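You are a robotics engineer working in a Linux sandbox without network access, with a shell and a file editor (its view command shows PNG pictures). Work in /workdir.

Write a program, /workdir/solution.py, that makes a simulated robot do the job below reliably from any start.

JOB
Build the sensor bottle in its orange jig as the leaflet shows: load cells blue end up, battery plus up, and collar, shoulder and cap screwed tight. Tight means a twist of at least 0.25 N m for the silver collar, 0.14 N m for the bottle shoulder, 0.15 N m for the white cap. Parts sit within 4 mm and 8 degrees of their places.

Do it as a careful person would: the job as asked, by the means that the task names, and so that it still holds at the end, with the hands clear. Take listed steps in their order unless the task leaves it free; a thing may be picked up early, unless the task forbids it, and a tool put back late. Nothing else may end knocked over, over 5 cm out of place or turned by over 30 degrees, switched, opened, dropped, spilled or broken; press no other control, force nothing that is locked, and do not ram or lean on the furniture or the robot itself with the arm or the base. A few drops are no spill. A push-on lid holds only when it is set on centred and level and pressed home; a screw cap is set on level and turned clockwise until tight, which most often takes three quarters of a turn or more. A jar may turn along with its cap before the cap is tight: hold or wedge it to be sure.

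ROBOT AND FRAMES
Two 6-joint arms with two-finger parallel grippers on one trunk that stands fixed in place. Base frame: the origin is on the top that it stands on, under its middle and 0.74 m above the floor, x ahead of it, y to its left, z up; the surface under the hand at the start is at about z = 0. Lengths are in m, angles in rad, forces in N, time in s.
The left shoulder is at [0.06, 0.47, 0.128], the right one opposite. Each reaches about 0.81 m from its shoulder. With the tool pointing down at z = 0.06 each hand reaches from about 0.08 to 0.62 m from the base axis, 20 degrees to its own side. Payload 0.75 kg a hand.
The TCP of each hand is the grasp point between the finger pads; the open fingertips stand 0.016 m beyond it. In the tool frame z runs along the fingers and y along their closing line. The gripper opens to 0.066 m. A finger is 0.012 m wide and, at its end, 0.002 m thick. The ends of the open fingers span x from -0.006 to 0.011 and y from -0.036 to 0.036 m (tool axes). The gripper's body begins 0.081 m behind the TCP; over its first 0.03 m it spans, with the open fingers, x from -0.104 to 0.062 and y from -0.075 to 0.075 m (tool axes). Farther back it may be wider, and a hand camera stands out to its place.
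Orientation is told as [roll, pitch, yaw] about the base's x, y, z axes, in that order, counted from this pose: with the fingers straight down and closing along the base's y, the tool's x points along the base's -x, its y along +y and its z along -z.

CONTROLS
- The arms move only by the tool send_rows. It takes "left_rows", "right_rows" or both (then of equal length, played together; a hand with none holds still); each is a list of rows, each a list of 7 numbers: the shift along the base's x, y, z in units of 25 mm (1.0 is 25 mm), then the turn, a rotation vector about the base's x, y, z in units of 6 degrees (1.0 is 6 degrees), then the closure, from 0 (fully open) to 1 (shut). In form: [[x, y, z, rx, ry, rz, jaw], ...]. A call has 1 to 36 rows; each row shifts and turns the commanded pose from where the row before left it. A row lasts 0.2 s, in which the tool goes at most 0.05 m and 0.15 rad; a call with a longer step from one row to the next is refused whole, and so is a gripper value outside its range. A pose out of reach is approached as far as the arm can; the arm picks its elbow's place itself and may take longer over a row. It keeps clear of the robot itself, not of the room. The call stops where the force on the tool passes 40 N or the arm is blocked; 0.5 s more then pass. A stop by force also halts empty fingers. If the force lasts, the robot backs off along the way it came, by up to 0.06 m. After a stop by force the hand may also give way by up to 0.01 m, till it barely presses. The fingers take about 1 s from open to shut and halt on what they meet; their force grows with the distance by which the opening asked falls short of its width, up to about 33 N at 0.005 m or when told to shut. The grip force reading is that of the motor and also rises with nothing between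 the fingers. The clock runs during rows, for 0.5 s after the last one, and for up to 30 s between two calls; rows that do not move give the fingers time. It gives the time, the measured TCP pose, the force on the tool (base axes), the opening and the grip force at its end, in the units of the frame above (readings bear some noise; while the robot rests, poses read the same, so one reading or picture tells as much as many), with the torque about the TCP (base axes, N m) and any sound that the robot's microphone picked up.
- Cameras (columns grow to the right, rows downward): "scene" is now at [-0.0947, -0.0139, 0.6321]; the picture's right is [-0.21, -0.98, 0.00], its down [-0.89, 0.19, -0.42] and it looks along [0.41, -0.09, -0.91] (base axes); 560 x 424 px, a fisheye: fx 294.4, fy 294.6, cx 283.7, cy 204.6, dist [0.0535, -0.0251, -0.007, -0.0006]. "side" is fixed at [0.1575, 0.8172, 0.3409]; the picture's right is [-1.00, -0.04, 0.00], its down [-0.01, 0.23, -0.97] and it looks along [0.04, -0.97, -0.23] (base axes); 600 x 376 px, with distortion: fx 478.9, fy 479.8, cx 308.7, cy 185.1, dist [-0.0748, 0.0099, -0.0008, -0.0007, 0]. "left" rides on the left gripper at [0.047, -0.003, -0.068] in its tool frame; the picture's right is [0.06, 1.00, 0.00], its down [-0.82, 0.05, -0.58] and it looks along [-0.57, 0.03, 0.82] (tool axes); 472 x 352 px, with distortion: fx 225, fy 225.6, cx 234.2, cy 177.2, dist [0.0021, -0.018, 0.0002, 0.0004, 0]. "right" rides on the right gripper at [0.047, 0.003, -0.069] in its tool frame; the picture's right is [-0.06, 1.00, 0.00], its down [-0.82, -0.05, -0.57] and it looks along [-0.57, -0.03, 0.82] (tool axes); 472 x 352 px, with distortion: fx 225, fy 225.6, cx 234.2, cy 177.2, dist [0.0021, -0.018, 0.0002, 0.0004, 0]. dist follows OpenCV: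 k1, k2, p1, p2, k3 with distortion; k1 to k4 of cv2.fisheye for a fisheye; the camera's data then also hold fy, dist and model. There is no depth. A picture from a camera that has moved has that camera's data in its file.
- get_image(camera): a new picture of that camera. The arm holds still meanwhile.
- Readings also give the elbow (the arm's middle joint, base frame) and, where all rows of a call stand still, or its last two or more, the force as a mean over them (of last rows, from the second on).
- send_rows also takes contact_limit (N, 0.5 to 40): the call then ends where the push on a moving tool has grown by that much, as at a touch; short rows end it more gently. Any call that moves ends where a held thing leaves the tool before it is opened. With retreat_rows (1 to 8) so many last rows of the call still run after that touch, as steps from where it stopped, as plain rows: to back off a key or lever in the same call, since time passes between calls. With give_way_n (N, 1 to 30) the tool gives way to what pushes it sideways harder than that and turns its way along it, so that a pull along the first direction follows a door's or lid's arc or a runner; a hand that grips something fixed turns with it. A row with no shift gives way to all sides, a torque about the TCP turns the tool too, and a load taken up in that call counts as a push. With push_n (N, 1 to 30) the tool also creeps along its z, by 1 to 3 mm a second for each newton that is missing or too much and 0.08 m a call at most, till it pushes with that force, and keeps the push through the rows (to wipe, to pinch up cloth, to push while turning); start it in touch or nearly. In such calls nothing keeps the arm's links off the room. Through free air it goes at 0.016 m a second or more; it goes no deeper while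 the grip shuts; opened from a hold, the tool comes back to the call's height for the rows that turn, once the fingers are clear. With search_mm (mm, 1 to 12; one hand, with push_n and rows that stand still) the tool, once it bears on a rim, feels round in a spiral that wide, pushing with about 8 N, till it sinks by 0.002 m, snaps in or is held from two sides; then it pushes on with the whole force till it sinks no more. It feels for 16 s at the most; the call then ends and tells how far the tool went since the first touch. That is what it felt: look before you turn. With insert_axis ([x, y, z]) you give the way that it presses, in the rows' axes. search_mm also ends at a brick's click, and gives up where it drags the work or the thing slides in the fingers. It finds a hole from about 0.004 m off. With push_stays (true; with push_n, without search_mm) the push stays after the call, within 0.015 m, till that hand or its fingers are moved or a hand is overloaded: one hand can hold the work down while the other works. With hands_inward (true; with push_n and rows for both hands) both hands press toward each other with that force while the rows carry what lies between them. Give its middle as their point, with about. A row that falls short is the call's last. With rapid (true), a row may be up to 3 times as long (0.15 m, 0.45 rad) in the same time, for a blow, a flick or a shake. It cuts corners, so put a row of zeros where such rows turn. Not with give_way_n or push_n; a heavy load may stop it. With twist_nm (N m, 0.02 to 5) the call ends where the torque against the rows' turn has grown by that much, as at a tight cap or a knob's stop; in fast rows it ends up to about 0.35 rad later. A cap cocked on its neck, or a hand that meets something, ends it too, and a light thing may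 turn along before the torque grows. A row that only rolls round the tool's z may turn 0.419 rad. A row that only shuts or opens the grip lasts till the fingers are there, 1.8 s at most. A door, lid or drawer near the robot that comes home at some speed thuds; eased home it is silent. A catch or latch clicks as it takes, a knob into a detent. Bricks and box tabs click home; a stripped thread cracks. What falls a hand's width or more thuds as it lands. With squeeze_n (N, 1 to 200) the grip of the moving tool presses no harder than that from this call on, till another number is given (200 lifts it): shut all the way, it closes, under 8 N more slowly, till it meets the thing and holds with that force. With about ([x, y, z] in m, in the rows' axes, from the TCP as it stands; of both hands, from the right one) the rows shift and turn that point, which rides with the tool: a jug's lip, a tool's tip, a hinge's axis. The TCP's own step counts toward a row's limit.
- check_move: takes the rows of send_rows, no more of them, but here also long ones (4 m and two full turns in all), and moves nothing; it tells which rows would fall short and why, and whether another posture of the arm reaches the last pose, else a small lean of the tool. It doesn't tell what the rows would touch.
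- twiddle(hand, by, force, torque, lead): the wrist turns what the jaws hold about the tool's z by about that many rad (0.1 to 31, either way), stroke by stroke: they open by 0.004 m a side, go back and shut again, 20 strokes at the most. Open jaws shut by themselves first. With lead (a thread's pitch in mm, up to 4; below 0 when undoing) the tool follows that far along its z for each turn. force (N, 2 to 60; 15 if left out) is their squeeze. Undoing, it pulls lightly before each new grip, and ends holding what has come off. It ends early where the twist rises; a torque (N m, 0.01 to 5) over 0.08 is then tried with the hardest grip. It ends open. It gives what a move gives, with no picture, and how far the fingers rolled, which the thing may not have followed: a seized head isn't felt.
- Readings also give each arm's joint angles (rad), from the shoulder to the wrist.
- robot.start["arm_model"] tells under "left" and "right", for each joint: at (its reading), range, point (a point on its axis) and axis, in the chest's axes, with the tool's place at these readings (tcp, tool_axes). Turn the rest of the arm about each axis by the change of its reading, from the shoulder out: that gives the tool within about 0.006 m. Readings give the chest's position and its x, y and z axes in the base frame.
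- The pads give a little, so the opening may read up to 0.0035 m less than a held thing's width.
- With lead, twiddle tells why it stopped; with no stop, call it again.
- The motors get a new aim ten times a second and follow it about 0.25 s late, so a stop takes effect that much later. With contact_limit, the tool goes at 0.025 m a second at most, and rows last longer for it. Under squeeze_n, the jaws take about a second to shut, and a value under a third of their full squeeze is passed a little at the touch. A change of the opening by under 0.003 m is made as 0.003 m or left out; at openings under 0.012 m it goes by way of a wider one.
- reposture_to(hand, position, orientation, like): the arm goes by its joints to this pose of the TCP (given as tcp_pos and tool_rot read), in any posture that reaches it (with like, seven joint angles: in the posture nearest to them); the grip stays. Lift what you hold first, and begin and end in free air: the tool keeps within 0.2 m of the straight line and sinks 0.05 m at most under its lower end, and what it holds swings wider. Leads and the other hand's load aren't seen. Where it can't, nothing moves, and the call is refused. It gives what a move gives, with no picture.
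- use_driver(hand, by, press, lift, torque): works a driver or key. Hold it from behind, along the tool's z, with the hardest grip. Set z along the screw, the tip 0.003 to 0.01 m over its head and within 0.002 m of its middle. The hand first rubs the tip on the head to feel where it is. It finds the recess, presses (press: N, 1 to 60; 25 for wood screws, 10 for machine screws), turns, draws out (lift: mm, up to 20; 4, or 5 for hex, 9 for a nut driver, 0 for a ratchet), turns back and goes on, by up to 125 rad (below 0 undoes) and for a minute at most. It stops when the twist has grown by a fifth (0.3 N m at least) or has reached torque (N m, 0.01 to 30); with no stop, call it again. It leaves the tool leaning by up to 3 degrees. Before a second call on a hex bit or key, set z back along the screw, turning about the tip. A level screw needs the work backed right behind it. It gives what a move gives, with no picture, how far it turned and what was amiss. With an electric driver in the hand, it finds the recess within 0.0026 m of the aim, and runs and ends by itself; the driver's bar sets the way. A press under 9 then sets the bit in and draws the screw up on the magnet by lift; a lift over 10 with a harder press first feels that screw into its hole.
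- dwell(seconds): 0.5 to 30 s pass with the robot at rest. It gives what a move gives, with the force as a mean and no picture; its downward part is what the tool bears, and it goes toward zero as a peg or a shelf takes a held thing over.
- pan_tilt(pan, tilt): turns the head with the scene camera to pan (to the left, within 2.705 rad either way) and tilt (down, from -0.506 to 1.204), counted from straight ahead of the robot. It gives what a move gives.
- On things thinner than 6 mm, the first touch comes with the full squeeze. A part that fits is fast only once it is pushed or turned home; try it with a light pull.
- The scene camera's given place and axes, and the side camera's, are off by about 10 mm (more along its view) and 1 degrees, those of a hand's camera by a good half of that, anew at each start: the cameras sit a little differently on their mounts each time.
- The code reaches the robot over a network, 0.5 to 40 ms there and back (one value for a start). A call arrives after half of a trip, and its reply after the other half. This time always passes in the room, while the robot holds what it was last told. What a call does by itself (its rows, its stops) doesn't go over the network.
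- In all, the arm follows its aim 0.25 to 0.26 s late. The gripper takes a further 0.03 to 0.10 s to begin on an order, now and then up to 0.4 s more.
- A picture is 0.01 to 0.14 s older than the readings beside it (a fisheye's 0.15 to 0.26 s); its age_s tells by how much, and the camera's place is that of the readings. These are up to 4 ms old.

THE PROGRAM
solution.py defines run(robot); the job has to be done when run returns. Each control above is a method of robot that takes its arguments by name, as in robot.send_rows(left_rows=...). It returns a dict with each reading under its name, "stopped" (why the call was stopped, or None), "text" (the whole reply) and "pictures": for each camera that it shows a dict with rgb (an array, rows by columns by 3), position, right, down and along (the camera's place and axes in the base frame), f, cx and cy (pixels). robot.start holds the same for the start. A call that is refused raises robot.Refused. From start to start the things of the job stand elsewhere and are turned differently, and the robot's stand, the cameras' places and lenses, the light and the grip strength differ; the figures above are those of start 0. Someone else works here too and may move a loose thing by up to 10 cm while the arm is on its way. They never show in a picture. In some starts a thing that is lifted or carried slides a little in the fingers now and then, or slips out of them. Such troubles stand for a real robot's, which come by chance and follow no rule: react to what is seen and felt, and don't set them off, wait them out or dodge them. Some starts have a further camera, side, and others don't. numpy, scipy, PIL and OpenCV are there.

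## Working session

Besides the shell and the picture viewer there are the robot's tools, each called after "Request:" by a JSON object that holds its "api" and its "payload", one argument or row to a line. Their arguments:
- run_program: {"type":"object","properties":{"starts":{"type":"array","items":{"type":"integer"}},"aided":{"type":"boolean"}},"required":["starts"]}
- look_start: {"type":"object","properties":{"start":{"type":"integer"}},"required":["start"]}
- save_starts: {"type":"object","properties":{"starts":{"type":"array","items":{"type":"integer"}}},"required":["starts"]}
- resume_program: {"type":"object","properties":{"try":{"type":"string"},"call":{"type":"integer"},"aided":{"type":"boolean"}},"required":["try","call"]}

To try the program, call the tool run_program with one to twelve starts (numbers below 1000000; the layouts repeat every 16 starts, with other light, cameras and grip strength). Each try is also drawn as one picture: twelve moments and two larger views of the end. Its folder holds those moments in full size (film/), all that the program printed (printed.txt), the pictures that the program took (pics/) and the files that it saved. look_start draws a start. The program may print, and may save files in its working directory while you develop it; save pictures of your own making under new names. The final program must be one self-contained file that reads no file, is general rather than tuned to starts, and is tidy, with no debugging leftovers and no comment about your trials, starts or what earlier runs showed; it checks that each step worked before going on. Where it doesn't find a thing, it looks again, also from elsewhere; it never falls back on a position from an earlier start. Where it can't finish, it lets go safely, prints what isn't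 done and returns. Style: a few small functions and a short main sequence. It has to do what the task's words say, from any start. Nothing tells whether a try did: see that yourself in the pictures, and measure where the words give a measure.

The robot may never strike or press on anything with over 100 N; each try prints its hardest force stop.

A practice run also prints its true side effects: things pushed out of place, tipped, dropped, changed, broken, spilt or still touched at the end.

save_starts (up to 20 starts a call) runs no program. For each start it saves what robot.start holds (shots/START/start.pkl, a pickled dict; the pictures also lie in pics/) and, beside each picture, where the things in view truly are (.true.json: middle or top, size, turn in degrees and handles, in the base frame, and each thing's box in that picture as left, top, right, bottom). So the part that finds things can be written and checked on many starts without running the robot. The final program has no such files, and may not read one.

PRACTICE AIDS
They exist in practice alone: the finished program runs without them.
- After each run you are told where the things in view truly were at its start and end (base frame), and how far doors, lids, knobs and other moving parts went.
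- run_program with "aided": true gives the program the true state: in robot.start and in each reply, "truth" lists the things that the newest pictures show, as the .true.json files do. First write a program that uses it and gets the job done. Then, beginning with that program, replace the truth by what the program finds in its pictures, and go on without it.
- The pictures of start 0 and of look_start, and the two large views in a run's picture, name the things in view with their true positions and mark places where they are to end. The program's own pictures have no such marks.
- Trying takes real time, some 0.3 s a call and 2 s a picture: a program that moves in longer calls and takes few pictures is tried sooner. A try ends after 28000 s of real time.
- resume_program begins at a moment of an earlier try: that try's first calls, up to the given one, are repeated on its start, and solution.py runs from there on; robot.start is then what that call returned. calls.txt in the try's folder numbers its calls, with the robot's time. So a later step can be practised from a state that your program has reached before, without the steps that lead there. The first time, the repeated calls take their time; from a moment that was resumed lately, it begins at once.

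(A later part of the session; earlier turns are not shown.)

```bash
cd /workdir; cat dev/t21.py; for r in 058 059 060 061 062 064 067 074 075; do echo "=== $r"; head -c 2500 runs/${r}_start107/printed.txt; done
```

```text
def ztruth(kind):
    T = DBG["truth"] or []
    T = T["things"] if isinstance(T, dict) else T
    return [(t["centre"][2], *t["foot_top_z"]) for t in T if kind in t["name"]]

TRUE = {}
def yaw_of(arm, kind):
    arm.robot.get_image(camera=arm.side)
    y = truth(kind)[0][1]
    last, total = TRUE.get(kind, (y, 0))
    total += (last - y + 100) % 360 - 100
    TRUE[kind] = y, total
    return int(total)

def regrip(bench, arm, part, q6):
    q = arm.joints(raised(part.T, 0.02) @ part.grip.grasps[0])
    bench.travel(arm, np.r_[q[:5], q6 * arm.spin])
    spot(bench, arm, part, SEATED, 6)
    part.T = pose(part.T[:3, 3])
    pinch(arm, part, pose(turn=Z * angle_about(Z, Y, arm.tool[:3, 1])) @ part.grip.grasps[0])


def turn_stroke(arm, needed):
    part = arm.held
    yaw_of(arm, part.kind)
    arm.send([arm.lead + arm.joints(raised(arm.tool, -4 * MM))])
    n = 0
    while arm.spin * (arm.q[5] + arm.lead[5]) < 2.75:
        before = arm.q[5]
        arm.roll(24 * DEG if arm.spin * arm.q[5] < 2.3 else 8 * DEG)
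        part.turns += arm.spin * (arm.q[5] - before) / (2 * np.pi)
        n += 1
        if n % 5 == 0: yaw_of(arm, part.kind)
    yaw_of(arm, part.kind)
    return part.turns > part.place.turns - 0.6

def sweep(bench, arm, part, goal, step=4, press=4, limit=0.55, tries=14):
    way = np.sign(goal - yaw_of(arm, KIND))
    out = []
    for k in range(tries):
        regrip(bench, arm, part, -2.5 * way + 0.13 * way * k)
        if press: arm.send([arm.lead + arm.joints(raised(arm.tool, -press * MM))])
        while abs(arm.q[5]) < 2.7:
            arm.roll(way * step * DEG)
            tw = arm.twist * way; total = yaw_of(arm, KIND)
            out.append("%d/%d" % (tw * 100, total))
            if tw > limit or way * (total - goal) >= 0 or not holds(arm): break
        let_go(arm, Place(part.T, 0))
        out.append("|")
        if way * (total - goal) >= 0: break
    print("to", goal, "press", press, ":", *out, ztruth(KIND))


def pushed(bench, arm, part, goal, step=4, push=25, limit=0.6, tries=3):
    out = []
    for k in range(tries):
        regrip(bench, arm, part, -2.5 + 0.13 * k)
        rows = lambda r: {arm.side + "_rows": r}
        arm.call(arm.robot.send_rows, **rows([[0, 0, 0, 0, 0, 0, 1]] * 8), push_n=push, push_stays=True)
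        out.append("F%.0f" % arm.reply[arm.side + "_force"][2])
        while abs(arm.q[5]) < 2.7:
            arm.call(arm.robot.send_rows, **rows([[0, 0, 0, 0, 0, -step / 6, 1], [0, 0, 0, 0, 0, 0, 1]]), push_n=push, push_stays=True)
            tw, f = arm.twist, arm.reply[arm.side + "_force"][2]; total = yaw_of(arm, KIND)
            out.append("%d/%d/%dN" % (tw * 100, total, f))
            if tw > limit or total >= goal or not holds(arm): break
        out.append(str(ztruth(KIND)))
        arm.lead = np.zeros(6)
        let_go(arm, Place(part.T, 0))
        yaw_of(arm, KIND)
        out.append("| %s" % ztruth(KIND))
        if total >= goal: break
    print("to", goal, "push", push, ":", *out)

def run(robot):
    robot = Spy(robot)
    bench = restore(STATE, robot)
    frame = bench.one("frame")
    kind, height, depth, holder, extras = [s for s in STACK if s[0] == KIND][0]
    if NEAR:
        TRUE.update(NEAR)
        part = bench.one(kind)
    else:
        part = find(bench, kind, *bench.all(kind))
        install(bench, part, Place(raised(frame.T, height), depth, bench.one(holder), **extras))
    arm = [a for a in bench.arms if not bench.parked(a)][0]
    if not NEAR:
        sweep(bench, arm, part, 1020, 20)
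        checkpoint(bench, "near"); print(arm.side, "checkpoint", DBG["calls"], TRUE)
    plan(bench, arm, part)
=== 058
turn 0 -78 25/-79 42/-82 66/-83 after -83 [([0.255, -0.02, 0.131], -83.0, 0)] [([0.281, -0.02, 0.072], -1.0, 0), ([0.256, 0.006, 0.072], 89.0, 0), ([0.229, -0.02, 0.072], 179.0, 0), ([0.255, -0.046, 0.072], -91.0, 0)]
turn 1 -83 30/-84 16/-85 15/-85 47/-86 35/-88 63/-89 after -89 [([0.255, -0.02, 0.131], -89.0, 0)] [([0.281, -0.021, 0.072], -2.0, 0), ([0.256, 0.006, 0.072], 89.0, 0), ([0.229, -0.02, 0.072], 178.0, 0), ([0.254, -0.046, 0.072], -91.0, 0)]
turn 2 -89 27/-90 32/-93 53/-94 42/-94 35/-94 23/-94 13/-94 14/-95 16/-98 20/-101 19/-104 15/-107 15/-110 16/-113 13/-116 20/-119 14/-122 21/-125 22/-128 33/-131 55/-132 14/-136 18/-138 18/-142 17/-145 32/-148 47/-150 16/-154 25/-157 52/-159 65/-159 after -159 [([0.255, -0.02, 0.131], -159.0, 0)] [([0.281, -0.021, 0.072], -2.0, 0), ([0.256, 0.006, 0.072], 88.0, 0), ([0.229, -0.019, 0.072], 178.0, 0), ([0.254, -0.046, 0.072], -91.0, 0)]
undo -13/-158 -17/-157 -44/-157 -54/-157 -57/-157 -64/-157 -55/-157 -50/-157 -46/-157 -26/-157 -16/-157 -26/-157 -31/-157 -37/-157 -48/-157 -19/-157
=== 059
turn 0 -64 39/-65 28/-65 22/-64 14/-64 46/-66 72/-66 after -66 [(0.132, 0.117, 0.146)]
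turn 1 -66 49/-66 49/-66 40/-66 25/-66 16/-66 40/-66 59/-66 after -66 [(0.132, 0.117, 0.146)]
undo -13/-65 -32/-64 -27/-64 -19/-64 -26/-64 -43/-63 -45/-61 -45/-60 -46/-58 -39/-56 -40/-54 -40/-51 -28/-49 -30/-47 -28/-45 -22/-43 -16/-41 -18/-39 -12/-37 -14/-35 -15/-33 -11/-31 -16/-29 -13/-27 -13/-17 [(0.132, 0.117, 0.147)] -10/-7 -10/3 -12/13 -12/23 -13/33 [(0.132, 0.117, 0.148)] -12/43 -10/53 -12/63 [(0.133, 0.117, 0.148)] -10/73 [(0.133, 0.117, 0.149)] -12/83 -13/93 -12/103 -12/113 [(0.133, 0.118, 0.149)] -13/123 [(0.134, 0.118, 0.15)] -9/133 -13/143 -11/153 -12/163 -15/173 -11/-177 -15/-168 -11/-157 [(0.134, 0.119, 0.15)] -12/-147 [(0.134, 0.119, 0.149)]
=== 060
stroke 12/79 10/159 14/235 10/314
stroke 314 14/394 10/474 13/553 12/633
stroke 633 12/712 10/793 13/874 12/954
stroke 955 10/1034 11/1037 13/1040 12/1043 12/1046 15/1049 13/1052 11/1055 13/1058 8/1061 8/1064 14/1067 11/1070 14/1073 11/1076 12/1079 16/1081 15/1085 15/1088 16/1091 30/1093 25/1093 27/1093 48/1094 55/1094
undo 1094 -10/1093 -26/1090 -22/1088 -20/1085 -13/1081 -12/1079 -12/1075 -10/1072 -15/1070 -10/1067 -14/1063 -14/1061 -9/1057 -11/1054 -15/1051 -10/1048 -13/1045 -13/1042
turn 0 13/1045 11/1048 9/1051 15/1054 9/1057 10/1060 12/1063 13/1066 11/1069 12/1072 11/1075 13/1078 13/1081 15/1083 20/1087 16/1090 23/1092 30/1095 31/1098 30/1101 32/1103 28/1106 17/1110 16/1113 16/1116 16/1119 14/1122 16/1125 14/1128 14/1131 16/1134 12/1137 11/1140 16/1143 16/1146 17/1149 17/1152 17/1155 23/1158 17/1161 16/1164 17/1167 14/1170 19/1173 19/1176 25/1179 27/1182 20/1185 20/1188 22/1191 68/1192 after 1192 [(0.131, 0.117, 0.146)]
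undo 1192 -13/1190 -20/1189 -56/1189 -52/1189 -51/1189 -56/1189 -16/1190 -26/1189 -28/1189 -36/1189 -44/1189 -24/1189 8/1190 -10/1190 -20/1190 -14/1189 0/1187 -8/1187
turn 1 7/1187 after 1188 [(0.131, 0.117, 0.146)]
undo 1188 -11/1187 -23/1187 -59/1187 -56/1187 -64/1187 -60/1187 -57/1186 -13/1183 -19/1182 -26/1180 -20/1179 -25/1177 -21/1174 -23/1172 -26/1170 -23/1167 -24/1164 -22/1161
Traceback (most recent call last):
  File "solution.py", line 1817, in run
    let_go(arm, Place(part.T, 0))
    ~~~~~~^^^^^^^^^^^^^^^^^^^^^^^
  File "solution.py", line 1462, in let_go
    arm.go(raised(arm.tool, 0.0005), 0.4)
    ~~~~~~^^^^^^^^^^^^^^^^^^^^^^^^^^^^^^^
  File "solution.py", line 711, in go
    self.follow([self.joints(moved(start, step * (i + 1) / legs)) for i in range(legs)], stride)
    ~~~~~~~~~~~^^^^^^^^^^^^^^^^^^^^^^^^^^^^^^^^^^^^^^^^^^^^^^^^^^^^^^^^^^^^^^^^^^^^^^^^^^^^^^^^^
  File "solution.py", line 690, in follow
    raise Setback(f"the {self.side} arm stopped: {stopped}")
<run_path>.Setback: the right arm stopped: stopped in row 1 (right hand): the held thing left the tool; the commanded pose is now the measured one
=== 061
stroke 10/78 15/157 18/237 10/316
stroke 316 12/396 13/476 14/556 11/636
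stroke 635 13/715 13/795 9/875 12/955
stroke 954 9/1031 11/1035 14/1038 9/1041 12/1044 12/1047 12/1050 7/1053 12/1056 19/1058 16/1059 22/1060 23/1063 30/1066 33/1068 36/1071 37/1074 46/1076 42/1079 46/1082 65/1082
undo 1082 -31/1079 -43/1077 -45/1074 -39/1071 -35/1068 -30/1064 -25/1061 -27/1058 -17/1055 -15/1052 -11/1049 -13/1046 -7/1043 -13/1040 -13/1037 -9/1034 -11/1031 -10/1028
turn 0 12/1030 12/1033 14/1036 11/1039 11/1042 11/1045 13/1048 12/1051 18/1054 18/1057 20/1060 28/1063 30/1065 17/1065 16/1065 32/1068 33/1071 40/1073 47/1076 44/1079 42/1082 56/1082 after 1082 [(0.132, 0.117, 0.146)]
=== 062
stroke 12/79 8/158 13/236 14/315
stroke 314 9/394 15/473 13/553 16/633
stroke 633 13/713 12/793 14/874 10/955
stroke 955 8/978 10/982 12/986 12/990 12/994 13/998 10/1002 14/1006 12/1010 11/1014 13/1018 12/1022 15/1026 16/1030 12/1034 12/1038 9/1042 43/1045 77/1049
Traceback (most recent call last):
  File "solution.py", line 1828, in run
    install(bench, part, Place(raised(frame.T, height), depth, bench.one(holder), **extras))
    ~~~~~~~^^^^^^^^^^^^^^^^^^^^^^^^^^^^^^^^^^^^^^^^^^^^^^^^^^^^^^^^^^^^^^^^^^^^^^^^^^^^^^^^^
  File "solution.py", line 1613, in install
    raise setback or Setback(f"the {part.kind} does not get to its place")
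  File "solution.py", line 1609, in install
    return tighten(bench, part) if target.twist else None
           ~~~~~~~^^^^^^^^^^^^^
  File "solution.py", line 1533, in tighten
    bench.travel(arm, np.r_[q[:5], -2.7 * arm.spin])
    ~~~~~~~~~~~~^^^^^^^^^^^^^^^^^^^^^^^^^^^^^^^^^^^^
  File "solution.py", line 1197, in travel
    arm.follow(Space(self, arm).route(q))
    ~~~~~~~~~~^^^^^^^^^^^^^^^^^^^^^^^^^^^
  File "solution.py", line 690, in follow
    raise Setback(f"the {self.side} arm stopped: {stopped}")
<run_path>.Setback: the left arm stopped: out of reach
=== 064
stroke 11/79 8/159 9/238 11/318
stroke 318 13/397 8/477 11/556 12/636
stroke 635 6/678 8/681 7/684 6/687 7/690 11/693 8/696 11/699 4/702 10/705 11/708 11/711 13/714 9/717 18/721 28/723 42/726 41/727 37/727 32/727 28/727 19/727 28/727 45/727
undo 727 -32/725 -33/722 -37/719 -31/716 -28/712 -24/710 -21/707 -20/704 -19/701 -14/697 -11/695 -11/691 -10/689 -14/685 -8/683 -13/679 -10/676 -11/673
turn 0 9/676 11/678 9/681 10/684 6/688 10/690 8/694 12/696 16/699 22/703 19/705 17/708 26/711 28/714 31/717 20/717 23/717 27/719 31/721 34/724 33/727 47/727 after 727 [(0.198, 0.19, 0.207)]
undo 727 -18/725 -34/722 -36/719 -33/716 -28/713 -27/710 -23/707 -21/704 -12/701 -15/698 -7/695 -9/692 -11/689 -12/686 -9/683 -12/680 -11/677 -9/674
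turn 1 10/676 8/679 9/682 9/685 8/688 12/691 12/694 11/697 14/700 18/703 21/706 17/708 23/711 28/714 28/717 32/720 32/721 23/721 15/721 27/722 31/723 31/726 43/727 45/728 after 728 [(0.198, 0.19, 0.207)]
undo 728 -6/725 -28/725 -16/725 -27/725 -34/723 -35/720 -31/717 -28/714 -27/711 -24/708 -20/705 -19/702 -18/699 -9/696 -9/693 -6/690 -12/687 -11/684
turn 2 8/686 9/689 13/692 10/695 10/698 18/701 19/704 22/707 22/710 25/713 27/715 33/719 33/721 36/724 40/727 48/728 after 727 [(0.198, 0.19, 0.207)]
=== 067
Traceback (most recent call last):
  File "solution.py", line 1818, in run
    part = find(bench, kind, *bench.all(kind))
  File "solution.py", line 1292, in find
    T = search(view, [thing for thing in bench.things if thing not in (part, other)], other.kind)
  File "solution.py", line 1151, in search
    for score, T in candidates(view, known, faces, *LOOKS[kind]):
                    ~~~~~~~~~~^^^^^^^^^^^^^^^^^^^^^^^^^^^^^^^^^^
  File "solution.py", line 1107, in candidates
    scores = np.array([np.prod([score(stuff, rest) for stuff in stuffs], 0) ** (1 / len(stuffs)) for rest in rests])
                                ~~~~~^^^^^^^^^^^^^
  File "solution.py", line 1101, in score
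    return np.maximum(sum(np.roll(layer(stuff, level), (-x, -y), (0, 1)) for x, y, level in cells), 0) / len(cells)
                      ~~~^^^^^^^^^^^^^^^^^^^^^^^^^^^^^^^^^^^^^^^^^^^^^^^^^^^^^^^^^^^^^^^^^^^^^^^^^
  File "solution.py", line 1101, in <genexpr>
    return np.maximum(sum(np.roll(layer(stuff, level), (-x, -y), (0, 1)) for x, y, level in cells), 0) / len(cells)
                                  ~~~~~^^^^^^^^^^^^^^
  File "solution.py", line 1094, in layer
    pixels = np.float32(view.project(apply(inv(view.T), PLAN + Z * level * 2 * PITCH)))
                                                        ~~~~~^~~~~~~~~~~~~~~~~~~~~~~
ValueError: setting an array element with a sequence. The requested array has an inhomogeneous shape after 1 dimensions. The detected shape was (5,) + inhomogeneous part.
=== 074
Traceback (most recent call last):
  File "solution.py", line 1855, in run
    side_view(bench, bench.arms[0], "a")
    ~~~~~~~~~^^^^^^^^^^^^^^^^^^^^^^^^^^^
  File "solution.py", line 1825, in side_view
    _, yaw, q = min(found, key=lambda e: e[0])
                ~~~^^^^^^^^^^^^^^^^^^^^^^^^^^^
ValueError: min() iterable argument is empty
=== 075
a [(' pad', 0, [27, 117]), (' pad', 0, [27, 117]), (' pad', 0, [27, 117]), ('cell', 0, [26, 90]), (' pad', 0, [27, 117]), ('ight', 0, [26, 137]), ('rame', 0, [6, 126])]
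touch 10.6 10.2/12N 9.8/14N 9.7/16N 9.0/18N 8.7/20N
touch 10.0 10.0/13N 9.6/17N 9.4/22N 9.2/26N 9.0/30N
touch 9.1 9.0/17N 8.7/19N 8.2/26N 7.9/28N
touch 11.1 10.7/16N 10.1/18N 9.3/18N 8.8/22N 8.4/24N
b [(' pad', 0, [27, 117]), (' pad', 0, [27, 117]), (' pad', 0, [27, 117]), ('cell', 0, [26, 90]), (' pad', 0, [27, 117]), ('ight', 0, [26, 137]), ('rame', 0, [6, 126])]
to 1030 press 4 : 12/974 14/995 8/1014 10/1035 | [(0.132, 0.117, 0.147)]
Traceback (most recent call last):
  File "solution.py", line 1865, in run
    side_view(bench, bench.other(arm), "c%d" % i)
    ~~~~~~~~~^^^^^^^^^^^^^^^^^^^^^^^^^^^^^^^^^^^^
  File "solution.py", line 1826, in side_view
    bench.travel(arm, q)
    ~~~~~~~~~~~~^^^^^^^^
  File "solution.py", line 1197, in travel
    arm.follow(Space(self, arm).route(q))
    ~~~~~~~~~~^^^^^^^^^^^^^^^^^^^^^^^^^^^
  File "solution.py", line 690, in follow
    raise Setback(f"the {self.side} arm stopped: {stopped}")
<run_path>.Setback: the left arm stopped: out of reach
```

```bash
cd /workdir; for r in 063 065 066 068 069 070 071 072 073 076 077 078 079 080; do echo "=== $r $(ls -d runs/${r}_*)"; grep -v '^  \|^Traceback' runs/${r}_start*/printed.txt | head -c 2600; done
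```

```text
=== 063 runs/063_start107
stroke 12/79 15/158 16/234 10/314
stroke 314 14/393 12/473 11/553 10/633
stroke 633 13/713 13/795 17/875 11/955
stroke 954 13/977 11/981 16/985 11/989 10/994 11/998 12/1001 11/1005 12/1009 14/1013 12/1017 8/1021 13/1026 10/1029 12/1033 12/1037 15/1041 13/1045 11/1049 15/1053 12/1057 12/1061 16/1065 11/1069 14/1073 13/1077 18/1081 28/1084 28/1086 19/1088 37/1090 49/1093 54/1096
stroke 1096 28/1099 33/1103 28/1106 11/1111 12/1115 17/1119 10/1123 46/1126 30/1131 13/1134 43/1138 54/1140
stroke 1140 40/1143 36/1143 28/1143 9/1143 67/1143
stroke 1142 17/1146 44/1150 43/1150 41/1150 26/1150 22/1150 69/1150
stroke 1150 15/1153 40/1157 73/1158
=== 065 runs/065_start107
stroke 14/79 9/156 14/234 14/314
stroke 314 12/393 12/473 8/553 13/633
stroke 633 11/713 11/793 15/873 15/954
stroke 953 13/976 13/980 11/984
stroke 984 11/988 15/992 13/996 10/1000 11/1004
stroke 1004 10/1007 12/1012 14/1015 11/1020 8/1023
stroke 1023 13/1026 12/1030 10/1034 11/1038 13/1043
stroke 1042 12/1046 9/1050 10/1054 11/1058 9/1062
stroke 1062 13/1066 11/1069 11/1074 13/1077 20/1081
stroke 1081 17/1085 28/1088 27/1090 26/1090 47/1092
stroke 1091 37/1094 54/1096
stroke 1096 61/1098
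stroke 1098 72/1098
stroke 1098 64/1101
stroke 1100 31/1102 42/1105 34/1108 64/1108
stroke 1108 16/1112 13/1115 15/1119 39/1123 17/1124
stroke 1124 20/1127 30/1131 61/1134
stroke 1134 15/1137 23/1139 2/1139 13/1141 18/1143
stroke 1142 16/1146 21/1150 51/1152 22/1155 17/1156
stroke 1156 18/1159 20/1160 67/1160
stroke 1159 17/1161 18/1162 27/1162 62/1164
stroke 1164 38/1167 33/1167 25/1167 13/1167 56/1167
stroke 1167 26/1170 45/1170 34/1170 23/1170 39/1170
stroke 1170 19/1173 26/1177 56/1177
=== 066 runs/066_start107
stroke 13/79 12/159 13/235 13/315
stroke 315 11/394 12/474 14/554 13/634
stroke 634 9/714 14/795 15/875 11/956
stroke 955 10/979 11/983 9/987
stroke 987 10/990 10/994 12/998 12/1002 10/1006
stroke 1006 10/1010 10/1013 14/1017 13/1021 11/1025
stroke 1026 9/1027 13/1031 12/1035 8/1039 15/1043
stroke 1042 13/1046 12/1050 10/1054 11/1058 12/1062
stroke 1062 4/1065 13/1069 11/1073 15/1077 15/1081
stroke 1081 17/1084 13/1088 19/1090 22/1090 50/1093
stroke 1093 56/1094
stroke 1094 25/1097 52/1100 43/1102 28/1104 38/1105
stroke 1104 18/1105 18/1107 39/1110 80/1113
stroke 1112 13/1116 18/1120 42/1123 33/1123 16/1123
stroke 1123 68/1125
stroke 1125 21/1128 64/1131
stroke 1131 16/1135 16/1136 14/1138 22/1141 45/1145
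stroke 1144 20/1147 18/1151 17/1155 51/1157 26/1157
stroke 1156 12/1157 20/1159 20/1163 34/1167 71/1169
stroke 1168 34/1172 39/1172 32/1172 30/1172 9/1172
stroke 1172 27/1175 56/1175
stroke 1175 18/1179 39/1182 27/1186 62/1189
=== 068 runs/068_start107
[{'name': 'black grip pad', 'centre': [0.254, -0.046, 0.072], 'size': [0.011, 0.04, 0.09], 'yaw': -91.0, 'tilt': 1, 'foot_top_z': [0.027, 0.118]}, {'name': 'silver collar', 'centre': [0.254, -0.021, 0.133], 'size': [0.062, 0.06, 0.029], 'yaw': 72.0, 'tilt': 1, 'foot_top_z': [0.118, 0.148]}]
to 1030 press 4 : 15/965 11/985 15/1004 10/1024 12/1044 | [(0.132, 0.117, 0.148)]
to 1120 press 4 : 8/1048 13/1052 11/1056 14/1060 11/1064 12/1067 5/1072 11/1075 9/1079 13/1083 14/1087 22/1091 12/1093 20/1094 34/1097 32/1100 54/1103 13/1106 26/1109 13/1113 11/1117 15/1122 | [(0.131, 0.117, 0.146)]
to 1020 press 4 : 15/1118 16/1114 17/1110 50/1107 28/1105 21/1102 28/1099 47/1099 37/1099 20/1096 33/1094 17/1094 51/1093 52/1090 34/1086 27/1082 17/1078 16/1074 16/1069 12/1065 11/1061 12/1058 12/1053 15/1049 11/1045 12/1041 10/1037 11/1033 12/1029 11/1025 12/1021 16/1017 | [(0.133, 0.116, 0.149)]
to 1120 press 14 : 7/1018 13/1022 11/1025 11/1029 9/1033 12/1037 15/1041 14/1045 13/1049 13/1053 9/1057 11/1061 11/1065 10/1069 15/1073 12/1077 10/1081 13/1085 17/1088 21/1092 18/1096 30/1099 27/1102 28/1105 18/1109 12/1113 12/1117 10/1121 | [(0.131, 0.117, 0.146)]
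to 1300 press 4 : 15/1125 18/1130 14/1135 13/1137 59/1137 | 12/1141 18/1146 37/1147 26/1147 35/1147 40/1151 67/1154 | 15/1157 18/1162 74/1165 | 41/1168 73/1168 | 27/1171 64/1171 | 24/1175 56/1179 | 18/1184 16/1189 53/1193 48/1193 25/1193 44/1193 37/1192 4/1191 | 72/1193 | 46/1193 31/1193 10/1193 39/1193 65/1193 | 26/1193 22/1193 74/1193 | 57/1193 | 64/1193 | 26/1193 17/1193 41/1193 68/1193 | 24/1192 61/1193 | 70/1193 | 47/1193 36/1193 13/1193 51/1193 62/1193 | 26/1192 22/1193 68/1193 | 65/1193 | 61/1193 | 36/1193 15/1193 60/1193 | 21/1193 65/1193 | 75/1193 | 42/1193 26/1193 5/1193 61/1193 | 23/1193 34/1193 68/1193 | [(0.131, 0.116, 0.146)]
=== 069 runs/069_start107
to 1030 press 4 : 11/976 11/995 14/1016 16/1036 | [(0.132, 0.117, 0.147)]
to 1200 press 4 : 8/1039 9/1043 8/1047 10/1051 14/1055 18/1059 28/1063 34/1067 41/1071 44/1075 54/1078 70/1081 | 32/1081 24/1081 41/1081 73/1081 | 22/1081 61/1081 | 60/1081 | 42/1081 24/1081 17/1081 53/1081 64/1081 | [(0.131, 0.117, 0.146)]
to 1030 press 4 : 36/1078 25/1078 15/1079 54/1077 64/1075 | 24/1076 34/1075 43/1074 40/1070 34/1066 25/1062 24/1057 17/1053 14/1049 12/1045 15/1041 13/1037 13/1033 15/1029 | [(0.132, 0.117, 0.146)]
=== 070 runs/070_start107
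to 1030 press 4 : 10/974/f-91p-1 9/994/f-91p-1 13/1014/f-91p-1 12/1034/f-91p-1 | [(0.132, 0.117, 0.147)]
to 1300 press 4 : 10/1038/f-91p-1 13/1042/f-91p-1 14/1046/f-91p-1 10/1050/f-91p-1 13/1054/f-91p-1 14/1058/f-91p-1 11/1062/f-91p-1 13/1066/f-91p-1 8/1070/f-91p-1 10/1074/f-91p-1 13/1078/f-90p0 19/1082/f-90p-1 31/1085/f-91p-1 42/1089/f-91p-1 56/1093/f-91p-2 | 33/1095/f-91p-2 30/1099/f-91p-2 66/1101/f-91p-2 | 32/1103/f-91p-2 26/1107/f-91p-2 14/1109/f-91p-2 13/1113/f-91p-2 15/1118/f-91p-2 17/1121/f-91p-2 11/1125/f-91p-2 13/1130/f-91p-2 15/1133/f-91p-2 12/1137/f-91p-2 16/1142/f-91p-2 13/1145/f-91p-2 15/1150/f-91p-2 17/1153/f-91p-2 19/1158/f-91p-2 10/1161/f-91p-2 16/1165/f-91p-2 19/1169/f-91p-2 13/1174/f-91p-2 14/1178/f-91p-2 16/1181/f-91p-2 17/1186/f-91p-2 56/1189/f-91p-2 | 47/1189/f-91p-2 73/1189/f-91p-2 | 55/1189/f-91p-2 53/1189/f-91p-2 24/1189/f-91p-2 35/1189/f-91p-2 45/1189/f-91p-2 6/1187/f-89p0 11/1187/f-90p-1 | 39/1189/f-91p-2 35/1189/f-91p-2 15/1189/f-91p-2 49/1189/f-91p-2 66/1189/f-91p-2 | 15/1189/f-91p-2 35/1189/f-91p-2 68/1189/f-91p-2 | 69/1189/f-91p-2 | 46/1189/f-91p-2 42/1189/f-91p-2 24/1189/f-91p-2 12/1189/f-91p-2 59/1189/f-91p-2 | [(0.131, 0.116, 0.146)]
=== 071 runs/071_start107
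stroke (0, 138, [123, 152], 0, -65.0)
15:7/12 31:7/8 47:7/12 63:7/17 79:7/15 94:7/9 110:7/12 126:7/17 142:7/13 158:7/10 174:7/11 190:7/11 206:7/14 221:7/14 235:7/11 251:7/13 267:6/13 283:6/12 299:6/13 315:6/11
stroke (315, 136, [121, 150], 0, -20.0)
330:6/9 346:6/10 362:6/13 378:6/10 394:5/12 410:5/7 426:5/12 442:5/12 458:5/13 474:5/10 490:5/9 506:5/10 522:5/13 538:5/11 554:5/13 570:5/14 586:5/9 602:4/10 618:4/9 634:4/11
stroke (633, 134, [119, 149], 0, 22.0)
649:4/10 665:4/12 681:4/7 697:4/15 713:4/12 729:4/12 746:4/12 762:4/8 778:4/10 794:3/9 810:3/11 826:3/13 842:3/12 858:3/9 874:3/14 890:3/13 906:3/11 923:3/10 939:3/12 955:2/10
stroke (954, 132, [118, 147], 0, 61.0)
969:2/9 985:2/8 1001:2/14 1017:2/11 1033:2/11 1038:2/13 1043:2/11 1048:2/13 1053:2/11 1058:2/11 1063:2/14 1068:2/13 1073:2/14 1078:2/12 1083:2/19 1085:2/30 1086:2/19 1090:2/43 1094:2/62
=== 072 runs/072_start107
stroke (0, 138, [123, 152], 0, -61.0)
15:7/12 30:7/7 46:7/11 62:7/11 78:7/11 94:7/12 110:7/9 126:7/12 143:7/14 158:7/11 174:7/13 191:7/13 206:7/11 222:6/16 238:6/8 254:6/11 270:6/11 286:6/10 302:6/13 318:6/10
stroke (318, 136, [121, 150], 0, -19.0)
334:6/16 349:6/11 366:6/10 382:6/8 398:5/10 414:5/10 429:5/11 446:5/9 461:5/13 477:5/10 494:5/12 509:5/14 525:5/12 541:5/12 557:5/11 573:5/9 589:5/15 605:5/11 621:5/13 637:4/15
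stroke (637, 134, [119, 148], 0, 22.0)
653:4/14 669:4/8 685:4/12 701:4/13 717:4/13 733:4/11 749:4/11 765:4/15 781:4/14 798:4/14 814:4/13 830:4/12 846:4/12 862:3/15 878:3/12 894:3/11 910:3/12 926:3/8 942:2/12 958:2/13
stroke (958, 132, [118, 147], 0, 61.0)
973:2/13 989:2/12 1005:2/12 1021:2/10 1037:2/12 1042:2/11 1047:2/14 1052:2/12 1057:2/9 1062:2/6 1067:2/14 1072:2/11 1077:2/13 1082:2/16 1087:2/10 1092:2/22 1094:2/27 1094:2/40 1096:2/60
=== 073 runs/073_start107
to 1070 press 4 : 12/976 14/995 13/1016 12/1036 10/1056 10/1076 | [(0.132, 0.116, 0.148)]
to 1300 press 4 : 11/1081 19/1086 24/1091 22/1096 19/1100 35/1102 21/1104 26/1105 40/1106 59/1108 | 35/1108 19/1111 16/1111 80/1111 | 11/1115 10/1120 14/1125 10/1130 17/1135 15/1140 12/1145 20/1150 18/1155 28/1159 19/1164 31/1167 26/1167 37/1168 68/1171 | 20/1175 19/1180 19/1185 17/1190 28/1192 18/1192 64/1192 | 68/1192 | 41/1192 28/1192 15/1192 57/1192 | 9/1192 49/1192 61/1192 | [(0.131, 0.116, 0.145)]
to 1040 press 4 : 48/1190 68/1189 72/1189 | 17/1186 22/1182 21/1177 24/1174 19/1170 23/1166 17/1162 11/1157 17/1154 17/1149 32/1145 22/1141 21/1138 24/1133 17/1129 18/1125 17/1121 15/1117 17/1113 13/1109 36/1106 56/1105 47/1105 40/1105 30/1105 19/1105 24/1104 64/1103 56/1103 53/1103 28/1100 22/1099 28/1098 30/1096 25/1093 22/1089 19/1084 16/1081 12/1076 13/1072 14/1069 11/1064 14/1061 17/1057 8/1053 12/1049 13/1044 14/1040 | [(0.132, 0.117, 0.148)]
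to 1300 press 4 : 11/1045 13/1050 13/1055 10/1060 10/1065 10/1070 11/1075 12/1079 13/1083 14/1087 24/1091 30/1095 16/1099 52/1103 50/1106 61/1106 | 19/1108 28/1111 12/1113 14/1115 8/1119 16/1124 14/1129 40/1133 14/1137 32/1142 54/1146 67/1147 | 40/1151 50/1152 41/1152 12/1153 16/1154 51/1154 66/1154 | 31/1158 50/1158 35/1158 18/1158 39/1158 64/1158 | 18/1161 18/1166 18/1172 24/1176 49/1181 39/1182 28/1182 25/1182 56/1185 | 19/1188 11/1190 46/1190 62/1190 | [(0.131, 0.116, 0.145)]
=== 076 runs/076_start107
right checkpoint 483 {'collar': (61.0, 954.0)}
to 1030 press 4 : 8/973 13/993 12/1013 11/1033 | [(0.132, 0.117, 0.147)]
to 1130 press 4 : 9/1037 14/1041 10/1045 11/1049 15/1053 15/1057 22/1061 32/1065 36/1069 38/1073 47/1076 42/1081 70/1081 | 39/1081 25/1081 19/1081 52/1081 70/1081 | 17/1081 57/1081 | [(0.131, 0.117, 0.146)]
=== 077 runs/077_start107
right checkpoint 596 {'collar': (60.0, 955.0)}
to 1030 press 4 : 11/974 14/995 11/1014 13/1035 | [(0.132, 0.117, 0.147)]
to 1130 press 4 : 15/1038 12/1042 12/1046 14/1050 20/1054 20/1058 13/1062 13/1066 8/1070 11/1074 17/1078 20/1082 17/1086 18/1090 46/1093 28/1098 28/1102 22/1106 71/1107 | 47/1110 41/1110 30/1111 18/1111 57/1111 | 14/1114 14/1118 18/1122 31/1126 17/1130 | [(0.131, 0.117, 0.146)]
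=== 078 runs/078_start107
to 1020 press 4 : 9/974 9/994 12/1014 8/1034 | [(0.132, 0.117, 0.147)]
right checkpoint 755 {'collar': (-20.0, 1034.0)}
to 1125 push 25 : F25 9/1036/25N 13/1040/28N 15/1045/26N 13/1048/27N 14/1052/28N 20/1056/28N 16/1060/30N 18/1064/26N 13/1068/26N 10/1072/29N 16/1076/29N 10/1080/27N 9/1084/26N 9/1088/29N 13/1092/28N 13/1096/29N 13/1100/25N 10/1104/28N 13/1108/26N 15/1112/31N 10/1116/26N 15/1120/29N 17/1124/29N 17/1128/27N [(0.131, 0.117, 0.146)] | [(0.131, 0.117, 0.146)]
=== 079 runs/079_start107
to 1115 press 0 : 8/1037 10/1039 11/1042 14/1046 13/1048 8/1051 12/1054 13/1057 16/1060 17/1063 11/1066 12/1069 11/1072 14/1075 13/1078 17/1081 13/1084 31/1086 15/1090 49/1092 53/1094 77/1097 | 15/1097 43/1097 66/1098 | [(0.131, 0.117, 0.146)]
to 1042 press 0 : 50/1095 45/1094 38/1092 23/1090 32/1086 22/1082 16/1078 13/1074 11/1070 15/1066 16/1062 14/1058 9/1054 12/1050 9/1046 12/1042 | [(0.132, 0.117, 0.147)]
to 1115 press -3 : 7/1045 13/1048 10/1051 16/1054 14/1057 11/1060 12/1063 13/1066 12/1068 11/1071 14/1074 12/1077 16/1080 16/1083 14/1086 21/1089 31/1090 16/1090 18/1090 28/1092 20/1095 26/1098 70/1100 | 25/1101 15/1101 38/1101 57/1102 | [(0.132, 0.117, 0.147)]
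to 1042 press -3 : 36/1100 25/1100 16/1100 43/1100 74/1100 | 17/1099 27/1099 68/1099 | 77/1098 | 51/1097 40/1097 38/1097 25/1097 21/1097 24/1094 19/1090 15/1085 20/1082 9/1077 9/1073 15/1069 15/1066 15/1062 13/1057 11/1054 12/1049 13/1045 12/1041 | [(0.132, 0.117, 0.148)]
to 1115 press -6 : 11/1043 16/1046 12/1049 11/1052 14/1055 11/1058 15/1060 15/1063 9/1066 13/1069 17/1073 10/1075 18/1078 25/1081 15/1084 21/1087 24/1090 16/1091 24/1093 34/1095 23/1098 18/1101 22/1104 22/1106 28/1109 18/1112 20/1115 | [(0.133, 0.118, 0.148)]
to 1042 press -6 : 12/1111 27/1107 19/1103 21/1099 25/1095 15/1091 21/1087 19/1083 18/1079 15/1075 15/1071 12/1067 10/1063 12/1059 13/1055 11/1051 10/1047 16/1043 13/1039 | [(0.134, 0.118, 0.149)]
=== 080 runs/080_start107
to 1020 press 4 : 14/973 13/993 8/1014 11/1034 | [(0.132, 0.117, 0.147)]
to 1125 push 25 : F24 15/1037/23N 13/1041/26N 13/1045/27N 12/1049/29N 16/1053/26N 22/1057/29N 28/1061/27N 26/1064/27N 34/1068/26N 45/1072/25N 43/1076/29N 43/1080/29N 61/1080/26N [(0.131, 0.117, 0.146)] | [(0.132, 0.117, 0.146)] F27 5/1080/26N 17/1080/26N 41/1080/22N 35/1080/27N 23/1080/31N 16/1080/27N 30/1080/23N 36/1081/32N [(0.131, 0.117, 0.146)] | [(0.132, 0.117, 0.146)]
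```

```bash
cd /workdir; sed -n 1,27p solution.py; sed -n 466,526p solution.py; sed -n 1360,1400p solution.py; sed -n 1436,1502p solution.py; ls start0/pics
```

```text
"""Builds the sensor bottle in its jig with two arms.

The head camera finds the things on the table.  Each of them has a small 3D model, which is
fitted to the edges in the hand cameras' pictures; that tells where a part and its place truly
are, and the arm is corrected until the two line up.  Every grip, seat and thread is checked,
and after a setback the part is looked for anew.  The main sequence is at the end of the file.
Lengths are in metres unless told otherwise, and poses are 4 x 4 matrices.
"""
from collections import namedtuple
from contextlib import suppress
from copy import copy
from functools import cache
from itertools import pairwise, product

import cv2
import numpy as np
from scipy.ndimage import maximum_filter
from scipy.optimize import linear_sum_assignment
from scipy.spatial import cKDTree
from scipy.spatial.transform import Rotation

MM = 0.001
DEG = np.pi / 180
X, Y, Z = np.eye(3)
TOOL_DOWN = np.diag([-1.0, 1.0, -1.0])


def mirrored(faces):
    return faces + [([(x, -y, z) for x, y, z in face[::-1]], stuff) for face, stuff in faces]


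def pad_faces():
    """A curved black shell on a white spine, whose foot is the tab that goes into the slot."""
    def arc(radius, angle, z):
        return radius * np.cos(angle) - PAD_RADIUS, radius * np.sin(angle), z
    angles, faces = np.linspace(-40, 40, 11) * DEG, block(0, 0, 3.5, 16, 0, 90.05, "white")
    for a, b in zip(angles, angles[1:]):
        stave = loft(*([arc(26.9, a, z), arc(31, a, z), arc(31, b, z), arc(26.9, b, z)]
                       for z in (14.8, 90)), "black")
        faces += [stave[i] for i in (1, 3, 4, 5) + (0,) * bool(a == angles[0]) + (2,) * bool(b == angles[-1])]
    return faces


def slot_faces(cell, pad, top):
    """The openings for a cell and a pad at these points."""
    return [(rectangle(*cell, top + 0.02, 8.8, 12.8), "hole"), (rectangle(*pad, top + 0.02, 4.3, 16.8), "hole")]


def frame_faces():
    """The green base with its eight slots, and the tube."""
    faces = lathe([(0, 17.5), (31, 17.5), (31, BASE_TOP), (0, BASE_TOP)], "green")
    faces += lathe([(10.5, BASE_TOP), (10.5, TUBE_TOP), (7.4, TUBE_TOP), (7.4, 100), (0, 100)],
                   ["metal", "metal", "hole", "hole"])
    slots = slot_faces((CELL_RADIUS, 0), (PAD_RADIUS, 0), BASE_TOP)
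    return faces + [face for turn in QUARTERS for face in placed(slots, turn)]


def rack_faces():
    faces = block(0, 0, 115.7, 229.5, 0, 6, "white")
    for y in RACK_ROWS:
        faces += block(-30, y, 16.8, 20.8, 6, 18.3, "white") + block(28.3, y, 18.5, 30.8, 6, 18.3, "white")
        faces += slot_faces((-30, y), (28.3, y), 18.3)
    return faces


BASE_TOP, TUBE_TOP, CELL_RADIUS, PAD_RADIUS = 42, 126, 16.65, 25.3
RACK_ROWS = (-82.5, -27.5, 27.5, 82.5)
QUARTERS = [pose(turn=Z * k * 90 * DEG) for k in range(4)]
SHAPES = {
    "jig": block(0, 0, 100.3, 100.3, 0, 5, "orange"),
    "frame": frame_faces(),
    "rack": rack_faces(),
    "stand": block(0, 0, 44, 44, 0, 5, "white") + lathe([(12.2, 5), (12.2, 25), (8.7, 25), (8.7, 5)], "white"),
    "weight": lathe([(0, 0), (7, 0), (7, 111), (0, 111)], "brass"),
    "cell": block(0, 0, 8, 12, 0, 54.4, "metal") + block(0, 0, 8, 12, 54.4, 64, "blue"),
    "pad": pad_faces(),
    "collar": lathe([(0, 0), (30.8, 0), (30.8, 5), (25, 5), (25, 29), (22.7, 29), (22.7, 24), (0, 24)],
                    "metal"),
    "board": lathe([(0, 0), (22.3, 0), (22.3, 1.8), (15.3, 1.8), (15.3, 13), (12.7, 13), (12.7, 2), (0, 2)],
                   "purple"),
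    "battery": lathe([(0, 0), (12.1, 0), (12.1, 21), (9.7, 21), (0, 21)], ["yellow"] * 3 + ["metal"]),
    "shoulder": lathe([(0, 25), (28, 25), (28, 0), (30.8, 0), (30.8, 29.5), (17.4, 58.2), (12.9, 58.2),
                       (12.9, 79), (0, 79)], "green"),
    "ring": lathe([(14.3, 0), (21.2, 0), (21.2, 8.5), (14.3, 8.5), (14.3, 0)], "teal"),
    "cap": lathe([(0, 0), (16.8, 0), (16.8, 16.7), (0, 16.7)], "white"),
}




def pinch(arm, part, grasp):
    """Comes down on the part and shuts the fingers on it."""
    if arm.lower(part.T @ grasp, within=0.8) > 3 * MM:
        raise Setback(f"the fingers do not get round the {part.kind}")
    part.in_hand = inv(arm.tool) @ part.T
    arm.grip(0)
    arm.held = part
    feel_hold(arm)


def holds(arm):
    return arm.held is not None and -3.5 < arm.width - arm.held.grip.width < 2.5


def feel_hold(arm):
    if not holds(arm):
        raise Setback(f"the fingers do not hold the {arm.held.kind}")


def back_out(arm, place):
    """Lifts the hand from a place and takes it out by the gate."""
    start = arm.tool
    for T in (place.hover, place.gate) if place.holder else (place.gate,):
        arm.go(pose(T[:3, 3] - place.T[:3, 3]) @ start, 4)


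def lookout(bench, arm, tool):
    """A posture a little behind this pose of the tool, as far as there is room."""
    space = Space(bench, arm)
    for back in (0.04, 0.02):
        q = arm.calibration.joints(tool @ pose(-Z * back))
        if strain(q) is not None and space.room(q, arm.width) > 8 * MM:
            return q
    return arm.joints(tool)


def take(bench, arm, part, grasp):
    place = part.place
    doubt = IN_SOCKET if place.holder else STANDING if part.T[2, 2] > 0.5 else ROLLING


def peck(bench, arm, place, offset):
    """Lowers the held part onto its place, aside by the offset.  Returns whether it has gone in."""
    part, low_enough = arm.held, place.drop + (3 if place.holder else 7.5) * MM
    arm.go(raised(place.hover, 0.003) @ inv(part.in_hand), 2)
    seat = line_up(bench, arm, place)
    goal, foot = seat @ pose(offset) @ inv(part.in_hand), part.in_hand[:3, 3]
    arm.lower(raised(goal, place.depth + MM), foot)
    floor = place.drop or -4 * MM
    height = floor + arm.lower(raised(goal, floor), foot, 1.5)
    return height < low_enough and gap(line_up(bench, arm, place), arm.tool @ part.in_hand)[2] < low_enough + MM


def put(bench, arm, place):
    """Sets the held part into its place.  Where it meets the rim, it is tried again a little aside."""
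    part = arm.held
    bench.travel(arm, arm.joints(place.gate @ inv(part.in_hand)))
    line_up(bench, arm, place, 1)
    for i, offset in enumerate(PECKS):
        if peck(bench, arm, place, offset):
            return
        arm.go(raised(place.hover, 0.003) @ inv(part.in_hand), 2)
        if i % 4 == 2:
            arm.go(place.gate @ inv(part.in_hand))
            find_swivel(bench, arm)
    raise Setback(f"the {part.kind} does not go into its place")


def let_go(arm, place):
    part, arm.held = arm.held, None
    arm.go(raised(arm.tool, 0.0005), 0.4)
    arm.grip(part.grip.gape)
    back_out(arm, place)


def near(A, B):
    miss = gap(A, B)
    return abs(miss[2]) < 4 * MM and norm(miss[:2]) < 10 * MM and norm(miss[3:5]) < 10 * DEG


def check_seat(bench, arm, part, T):
    """Looks whether the part has this pose."""
    part.T = T
    seated = spot(bench, arm, part, IN_SOCKET, 6, 0.35) and near(T, part.T)
    part.T = T
    if not seated:
        raise Setback(f"the {part.kind} is not seen in its place")


def deliver(bench, arm, place, grasp):
    """Puts the held part into this place, which the hand is to meet with this grasp."""
    part = arm.held
    part.in_hand, part.grasp = part.in_hand @ part.grasp @ inv(grasp), grasp
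    part.last_places = [place, part.last_places[-1]]
    put(bench, arm, place)
    let_go(arm, place)
    part.T = place.T
    if place.holder:
        check_seat(bench, arm, part, place.T)
    part.place = place


def carry(bench, part, leg):
    part.grip, part.grasp, part.last_places = leg.grip, leg.take, [part.place]
    take(bench, leg.arm, part, leg.take)
    deliver(bench, leg.arm, leg.place, leg.put)
000_left.json
000_left.png
000_right.json
000_right.png
000_scene.json
000_scene.png
000_side.json
000_side.png
```

```bash
cd /workdir; for r in 058 059 060 061 069 076 077 078 080; do d=runs/${r}_start107; echo "=== $r"; head -3 $d/calls.txt; wc -l < $d/calls.txt; grep -nE "^(STATE|KIND|NEAR)" $d/solution.py; tail -22 $d/solution.py | grep -vE "^\s*$" | tail -12; done 2>&1 | cut -c1-220
```

```text
=== 058
1 1.4 s reposture_to
2 3.9 s send_rows
3 5.4 s reposture_to
1012
1795:STATE="/workdir/runs/053_start107/state_902.pkl"
            out.append("%d/%d" % (arm.twist * 100, yaw_of(arm, "collar")))
            if arm.twist > 0.55 or not holds(arm): break
        let_go(arm, Place(part.T, 0))
        print("turn", k, *out, "after", yaw_of(arm, "collar"), truth("collar"), truth("pad"))
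    regrip(bench, arm, part, 0)
    out = []
    for i in range(16):
        arm.roll(-2 * DEG)
        out.append("%d/%d" % (arm.twist * 100, yaw_of(arm, "collar")))
    print("undo", *out)
    let_go(arm, Place(part.T, 0))
STATE="/workdir/runs/053_start107/state_902.pkl"
=== 059
1 1.4 s reposture_to
2 3.9 s send_rows
3 5.4 s reposture_to
577
1806:STATE="/workdir/runs/053_start107/state_147.pkl"
    regrip(bench, arm, part, 2.5)
    out, z = [], None
    for i in range(24):
        arm.roll(-2 * DEG)
        out.append("%d/%d" % (arm.twist * 100, yaw_of(arm, "collar")))
    for i in range(24):
        arm.roll(-10 * DEG)
        out.append("%d/%d" % (arm.twist * 100, yaw_of(arm, "collar")))
        if ztruth("collar") != z: z = ztruth("collar"); out.append(z)
    print("undo", *out)
    let_go(arm, Place(part.T, 0))
STATE="/workdir/runs/053_start107/state_147.pkl"
=== 060
1 1.4 s reposture_to
2 3.9 s send_rows
3 5.4 s reposture_to
1152
1819:STATE="/workdir/runs/053_start107/state_565.pkl"; KIND="collar"
            arm.roll(-3 * DEG)
            out.append("%d/%d" % (arm.twist * 100, yaw_of(arm, kind)))
        print("undo", *out)
        out = []
        if k != 1: arm.send([arm.lead + arm.joints(raised(arm.tool, -4 * MM))])
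        for i in range(60):
            arm.roll(3 * DEG)
            out.append("%d/%d" % (arm.twist * 100, yaw_of(arm, kind)))
            if arm.twist > part.place.twist + 0.3 or not holds(arm): break
        let_go(arm, Place(part.T, 0))
        print("turn", k, *out, "after", yaw_of(arm, kind), ztruth(kind))
STATE="/workdir/runs/053_start107/state_565.pkl"; KIND="collar"
=== 061
1 1.4 s reposture_to
2 3.9 s send_rows
3 5.4 s reposture_to
681
1819:STATE="/workdir/runs/053_start107/state_296.pkl"; KIND="collar"; CYCLES=1
            arm.roll(-3 * DEG)
            out.append("%d/%d" % (arm.twist * 100, yaw_of(arm, kind)))
        print("undo", *out)
        out = []
        if k != 1: arm.send([arm.lead + arm.joints(raised(arm.tool, -4 * MM))])
        for i in range(60):
            arm.roll(3 * DEG)
            out.append("%d/%d" % (arm.twist * 100, yaw_of(arm, kind)))
            if arm.twist > part.place.twist + 0.3 or not holds(arm): break
        let_go(arm, Place(part.T, 0))
        print("turn", k, *out, "after", yaw_of(arm, kind), ztruth(kind))
STATE="/workdir/runs/053_start107/state_296.pkl"; KIND="collar"; CYCLES=1
=== 069
1 1.4 s reposture_to
2 3.9 s send_rows
3 5.4 s reposture_to
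783
1823:STATE="/workdir/runs/053_start107/state_352.pkl"; KIND="collar"; SWEEPS=[(1030,20),(1200,4,4,0.55,5),(1030,4,4,0.55,4)]
    print("to", goal, "press", press, ":", *out, ztruth(KIND))
def run(robot):
    robot = Spy(robot)
    bench = restore(STATE, robot)
    frame = bench.one("frame")
    kind, height, depth, holder, extras = [s for s in STACK if s[0] == KIND][0]
    part = find(bench, kind, *bench.all(kind))
    install(bench, part, Place(raised(frame.T, height), depth, bench.one(holder), **extras))
    arm = [a for a in bench.arms if not bench.parked(a)][0]
    for args in SWEEPS:
        sweep(bench, arm, part, *args)
STATE="/workdir/runs/053_start107/state_352.pkl"; KIND="collar"; SWEEPS=[(1030,20),(1200,4,4,0.55,5),(1030,4,4,0.55,4)]
=== 076
1 1.4 s reposture_to
2 3.9 s send_rows
3 5.4 s reposture_to
622
    robot = Spy(robot)
    bench = restore(STATE, robot)
    frame = bench.one("frame")
    for _ in range(WAIT): robot.dwell(seconds=30)
    kind, height, depth, holder, extras = [s for s in STACK if s[0] == KIND][0]
    part = find(bench, kind, *bench.all(kind))
    install(bench, part, Place(raised(frame.T, height), depth, bench.one(holder), **extras))
    arm = [a for a in bench.arms if not bench.parked(a)][0]
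    checkpoint(bench, "near"); print(arm.side, "checkpoint", DBG["calls"], TRUE)
    for args in SWEEPS:
        sweep(bench, arm, part, *args)
WAIT=10; STATE="/workdir/runs/053_start107/state_296.pkl"; KIND="collar"; SWEEPS=[(1030,20),(1130,4,4,0.55,3)]
=== 077
1 1.4 s reposture_to
2 3.9 s send_rows
3 5.4 s reposture_to
732
    robot = Spy(robot)
    bench = restore(STATE, robot)
    frame = bench.one("frame")
    for _ in range(WAIT): robot.dwell(seconds=30)
    kind, height, depth, holder, extras = [s for s in STACK if s[0] == KIND][0]
    part = find(bench, kind, *bench.all(kind))
    install(bench, part, Place(raised(frame.T, height), depth, bench.one(holder), **extras))
    arm = [a for a in bench.arms if not bench.parked(a)][0]
    checkpoint(bench, "near"); print(arm.side, "checkpoint", DBG["calls"], TRUE)
    for args in SWEEPS:
        sweep(bench, arm, part, *args)
WAIT=0; STATE="/workdir/runs/053_start107/state_424.pkl"; KIND="collar"; SWEEPS=[(1030,20),(1130,4,4,0.55,3)]
=== 078
1 1.4 s reposture_to
2 3.9 s send_rows
3 5.4 s reposture_to
824
1850:STATE="/workdir/runs/053_start107/state_565.pkl"; KIND="collar"; NEAR=None
        part = bench.one(kind)
    else:
        part = find(bench, kind, *bench.all(kind))
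        install(bench, part, Place(raised(frame.T, height), depth, bench.one(holder), **extras))
    arm = [a for a in bench.arms if not bench.parked(a)][0]
    if not NEAR:
        sweep(bench, arm, part, 1020, 20)
        checkpoint(bench, "near"); print(arm.side, "checkpoint", DBG["calls"], TRUE)
    plan(bench, arm, part)
STATE="/workdir/runs/053_start107/state_565.pkl"; KIND="collar"; NEAR=None
def plan(bench, arm, part):
    pushed(bench, arm, part, 1125, 4, 25)
=== 080
1 1.4 s reposture_to
2 3.9 s send_rows
3 5.4 s reposture_to
597
1850:STATE="/workdir/runs/076_start107/state_483.pkl"; KIND="collar"; NEAR={'collar': (61.0, 954.0)}
    else:
        part = find(bench, kind, *bench.all(kind))
        install(bench, part, Place(raised(frame.T, height), depth, bench.one(holder), **extras))
    arm = [a for a in bench.arms if not bench.parked(a)][0]
    if not NEAR:
        sweep(bench, arm, part, 1020, 20)
        checkpoint(bench, "near"); print(arm.side, "checkpoint", DBG["calls"], TRUE)
    plan(bench, arm, part)
STATE="/workdir/runs/076_start107/state_483.pkl"; KIND="collar"; NEAR={'collar': (61.0, 954.0)}
def plan(bench, arm, part):
    sweep(bench, arm, part, 1020, 20)
    pushed(bench, arm, part, 1125, 4, 25, 0.6, 2)
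```

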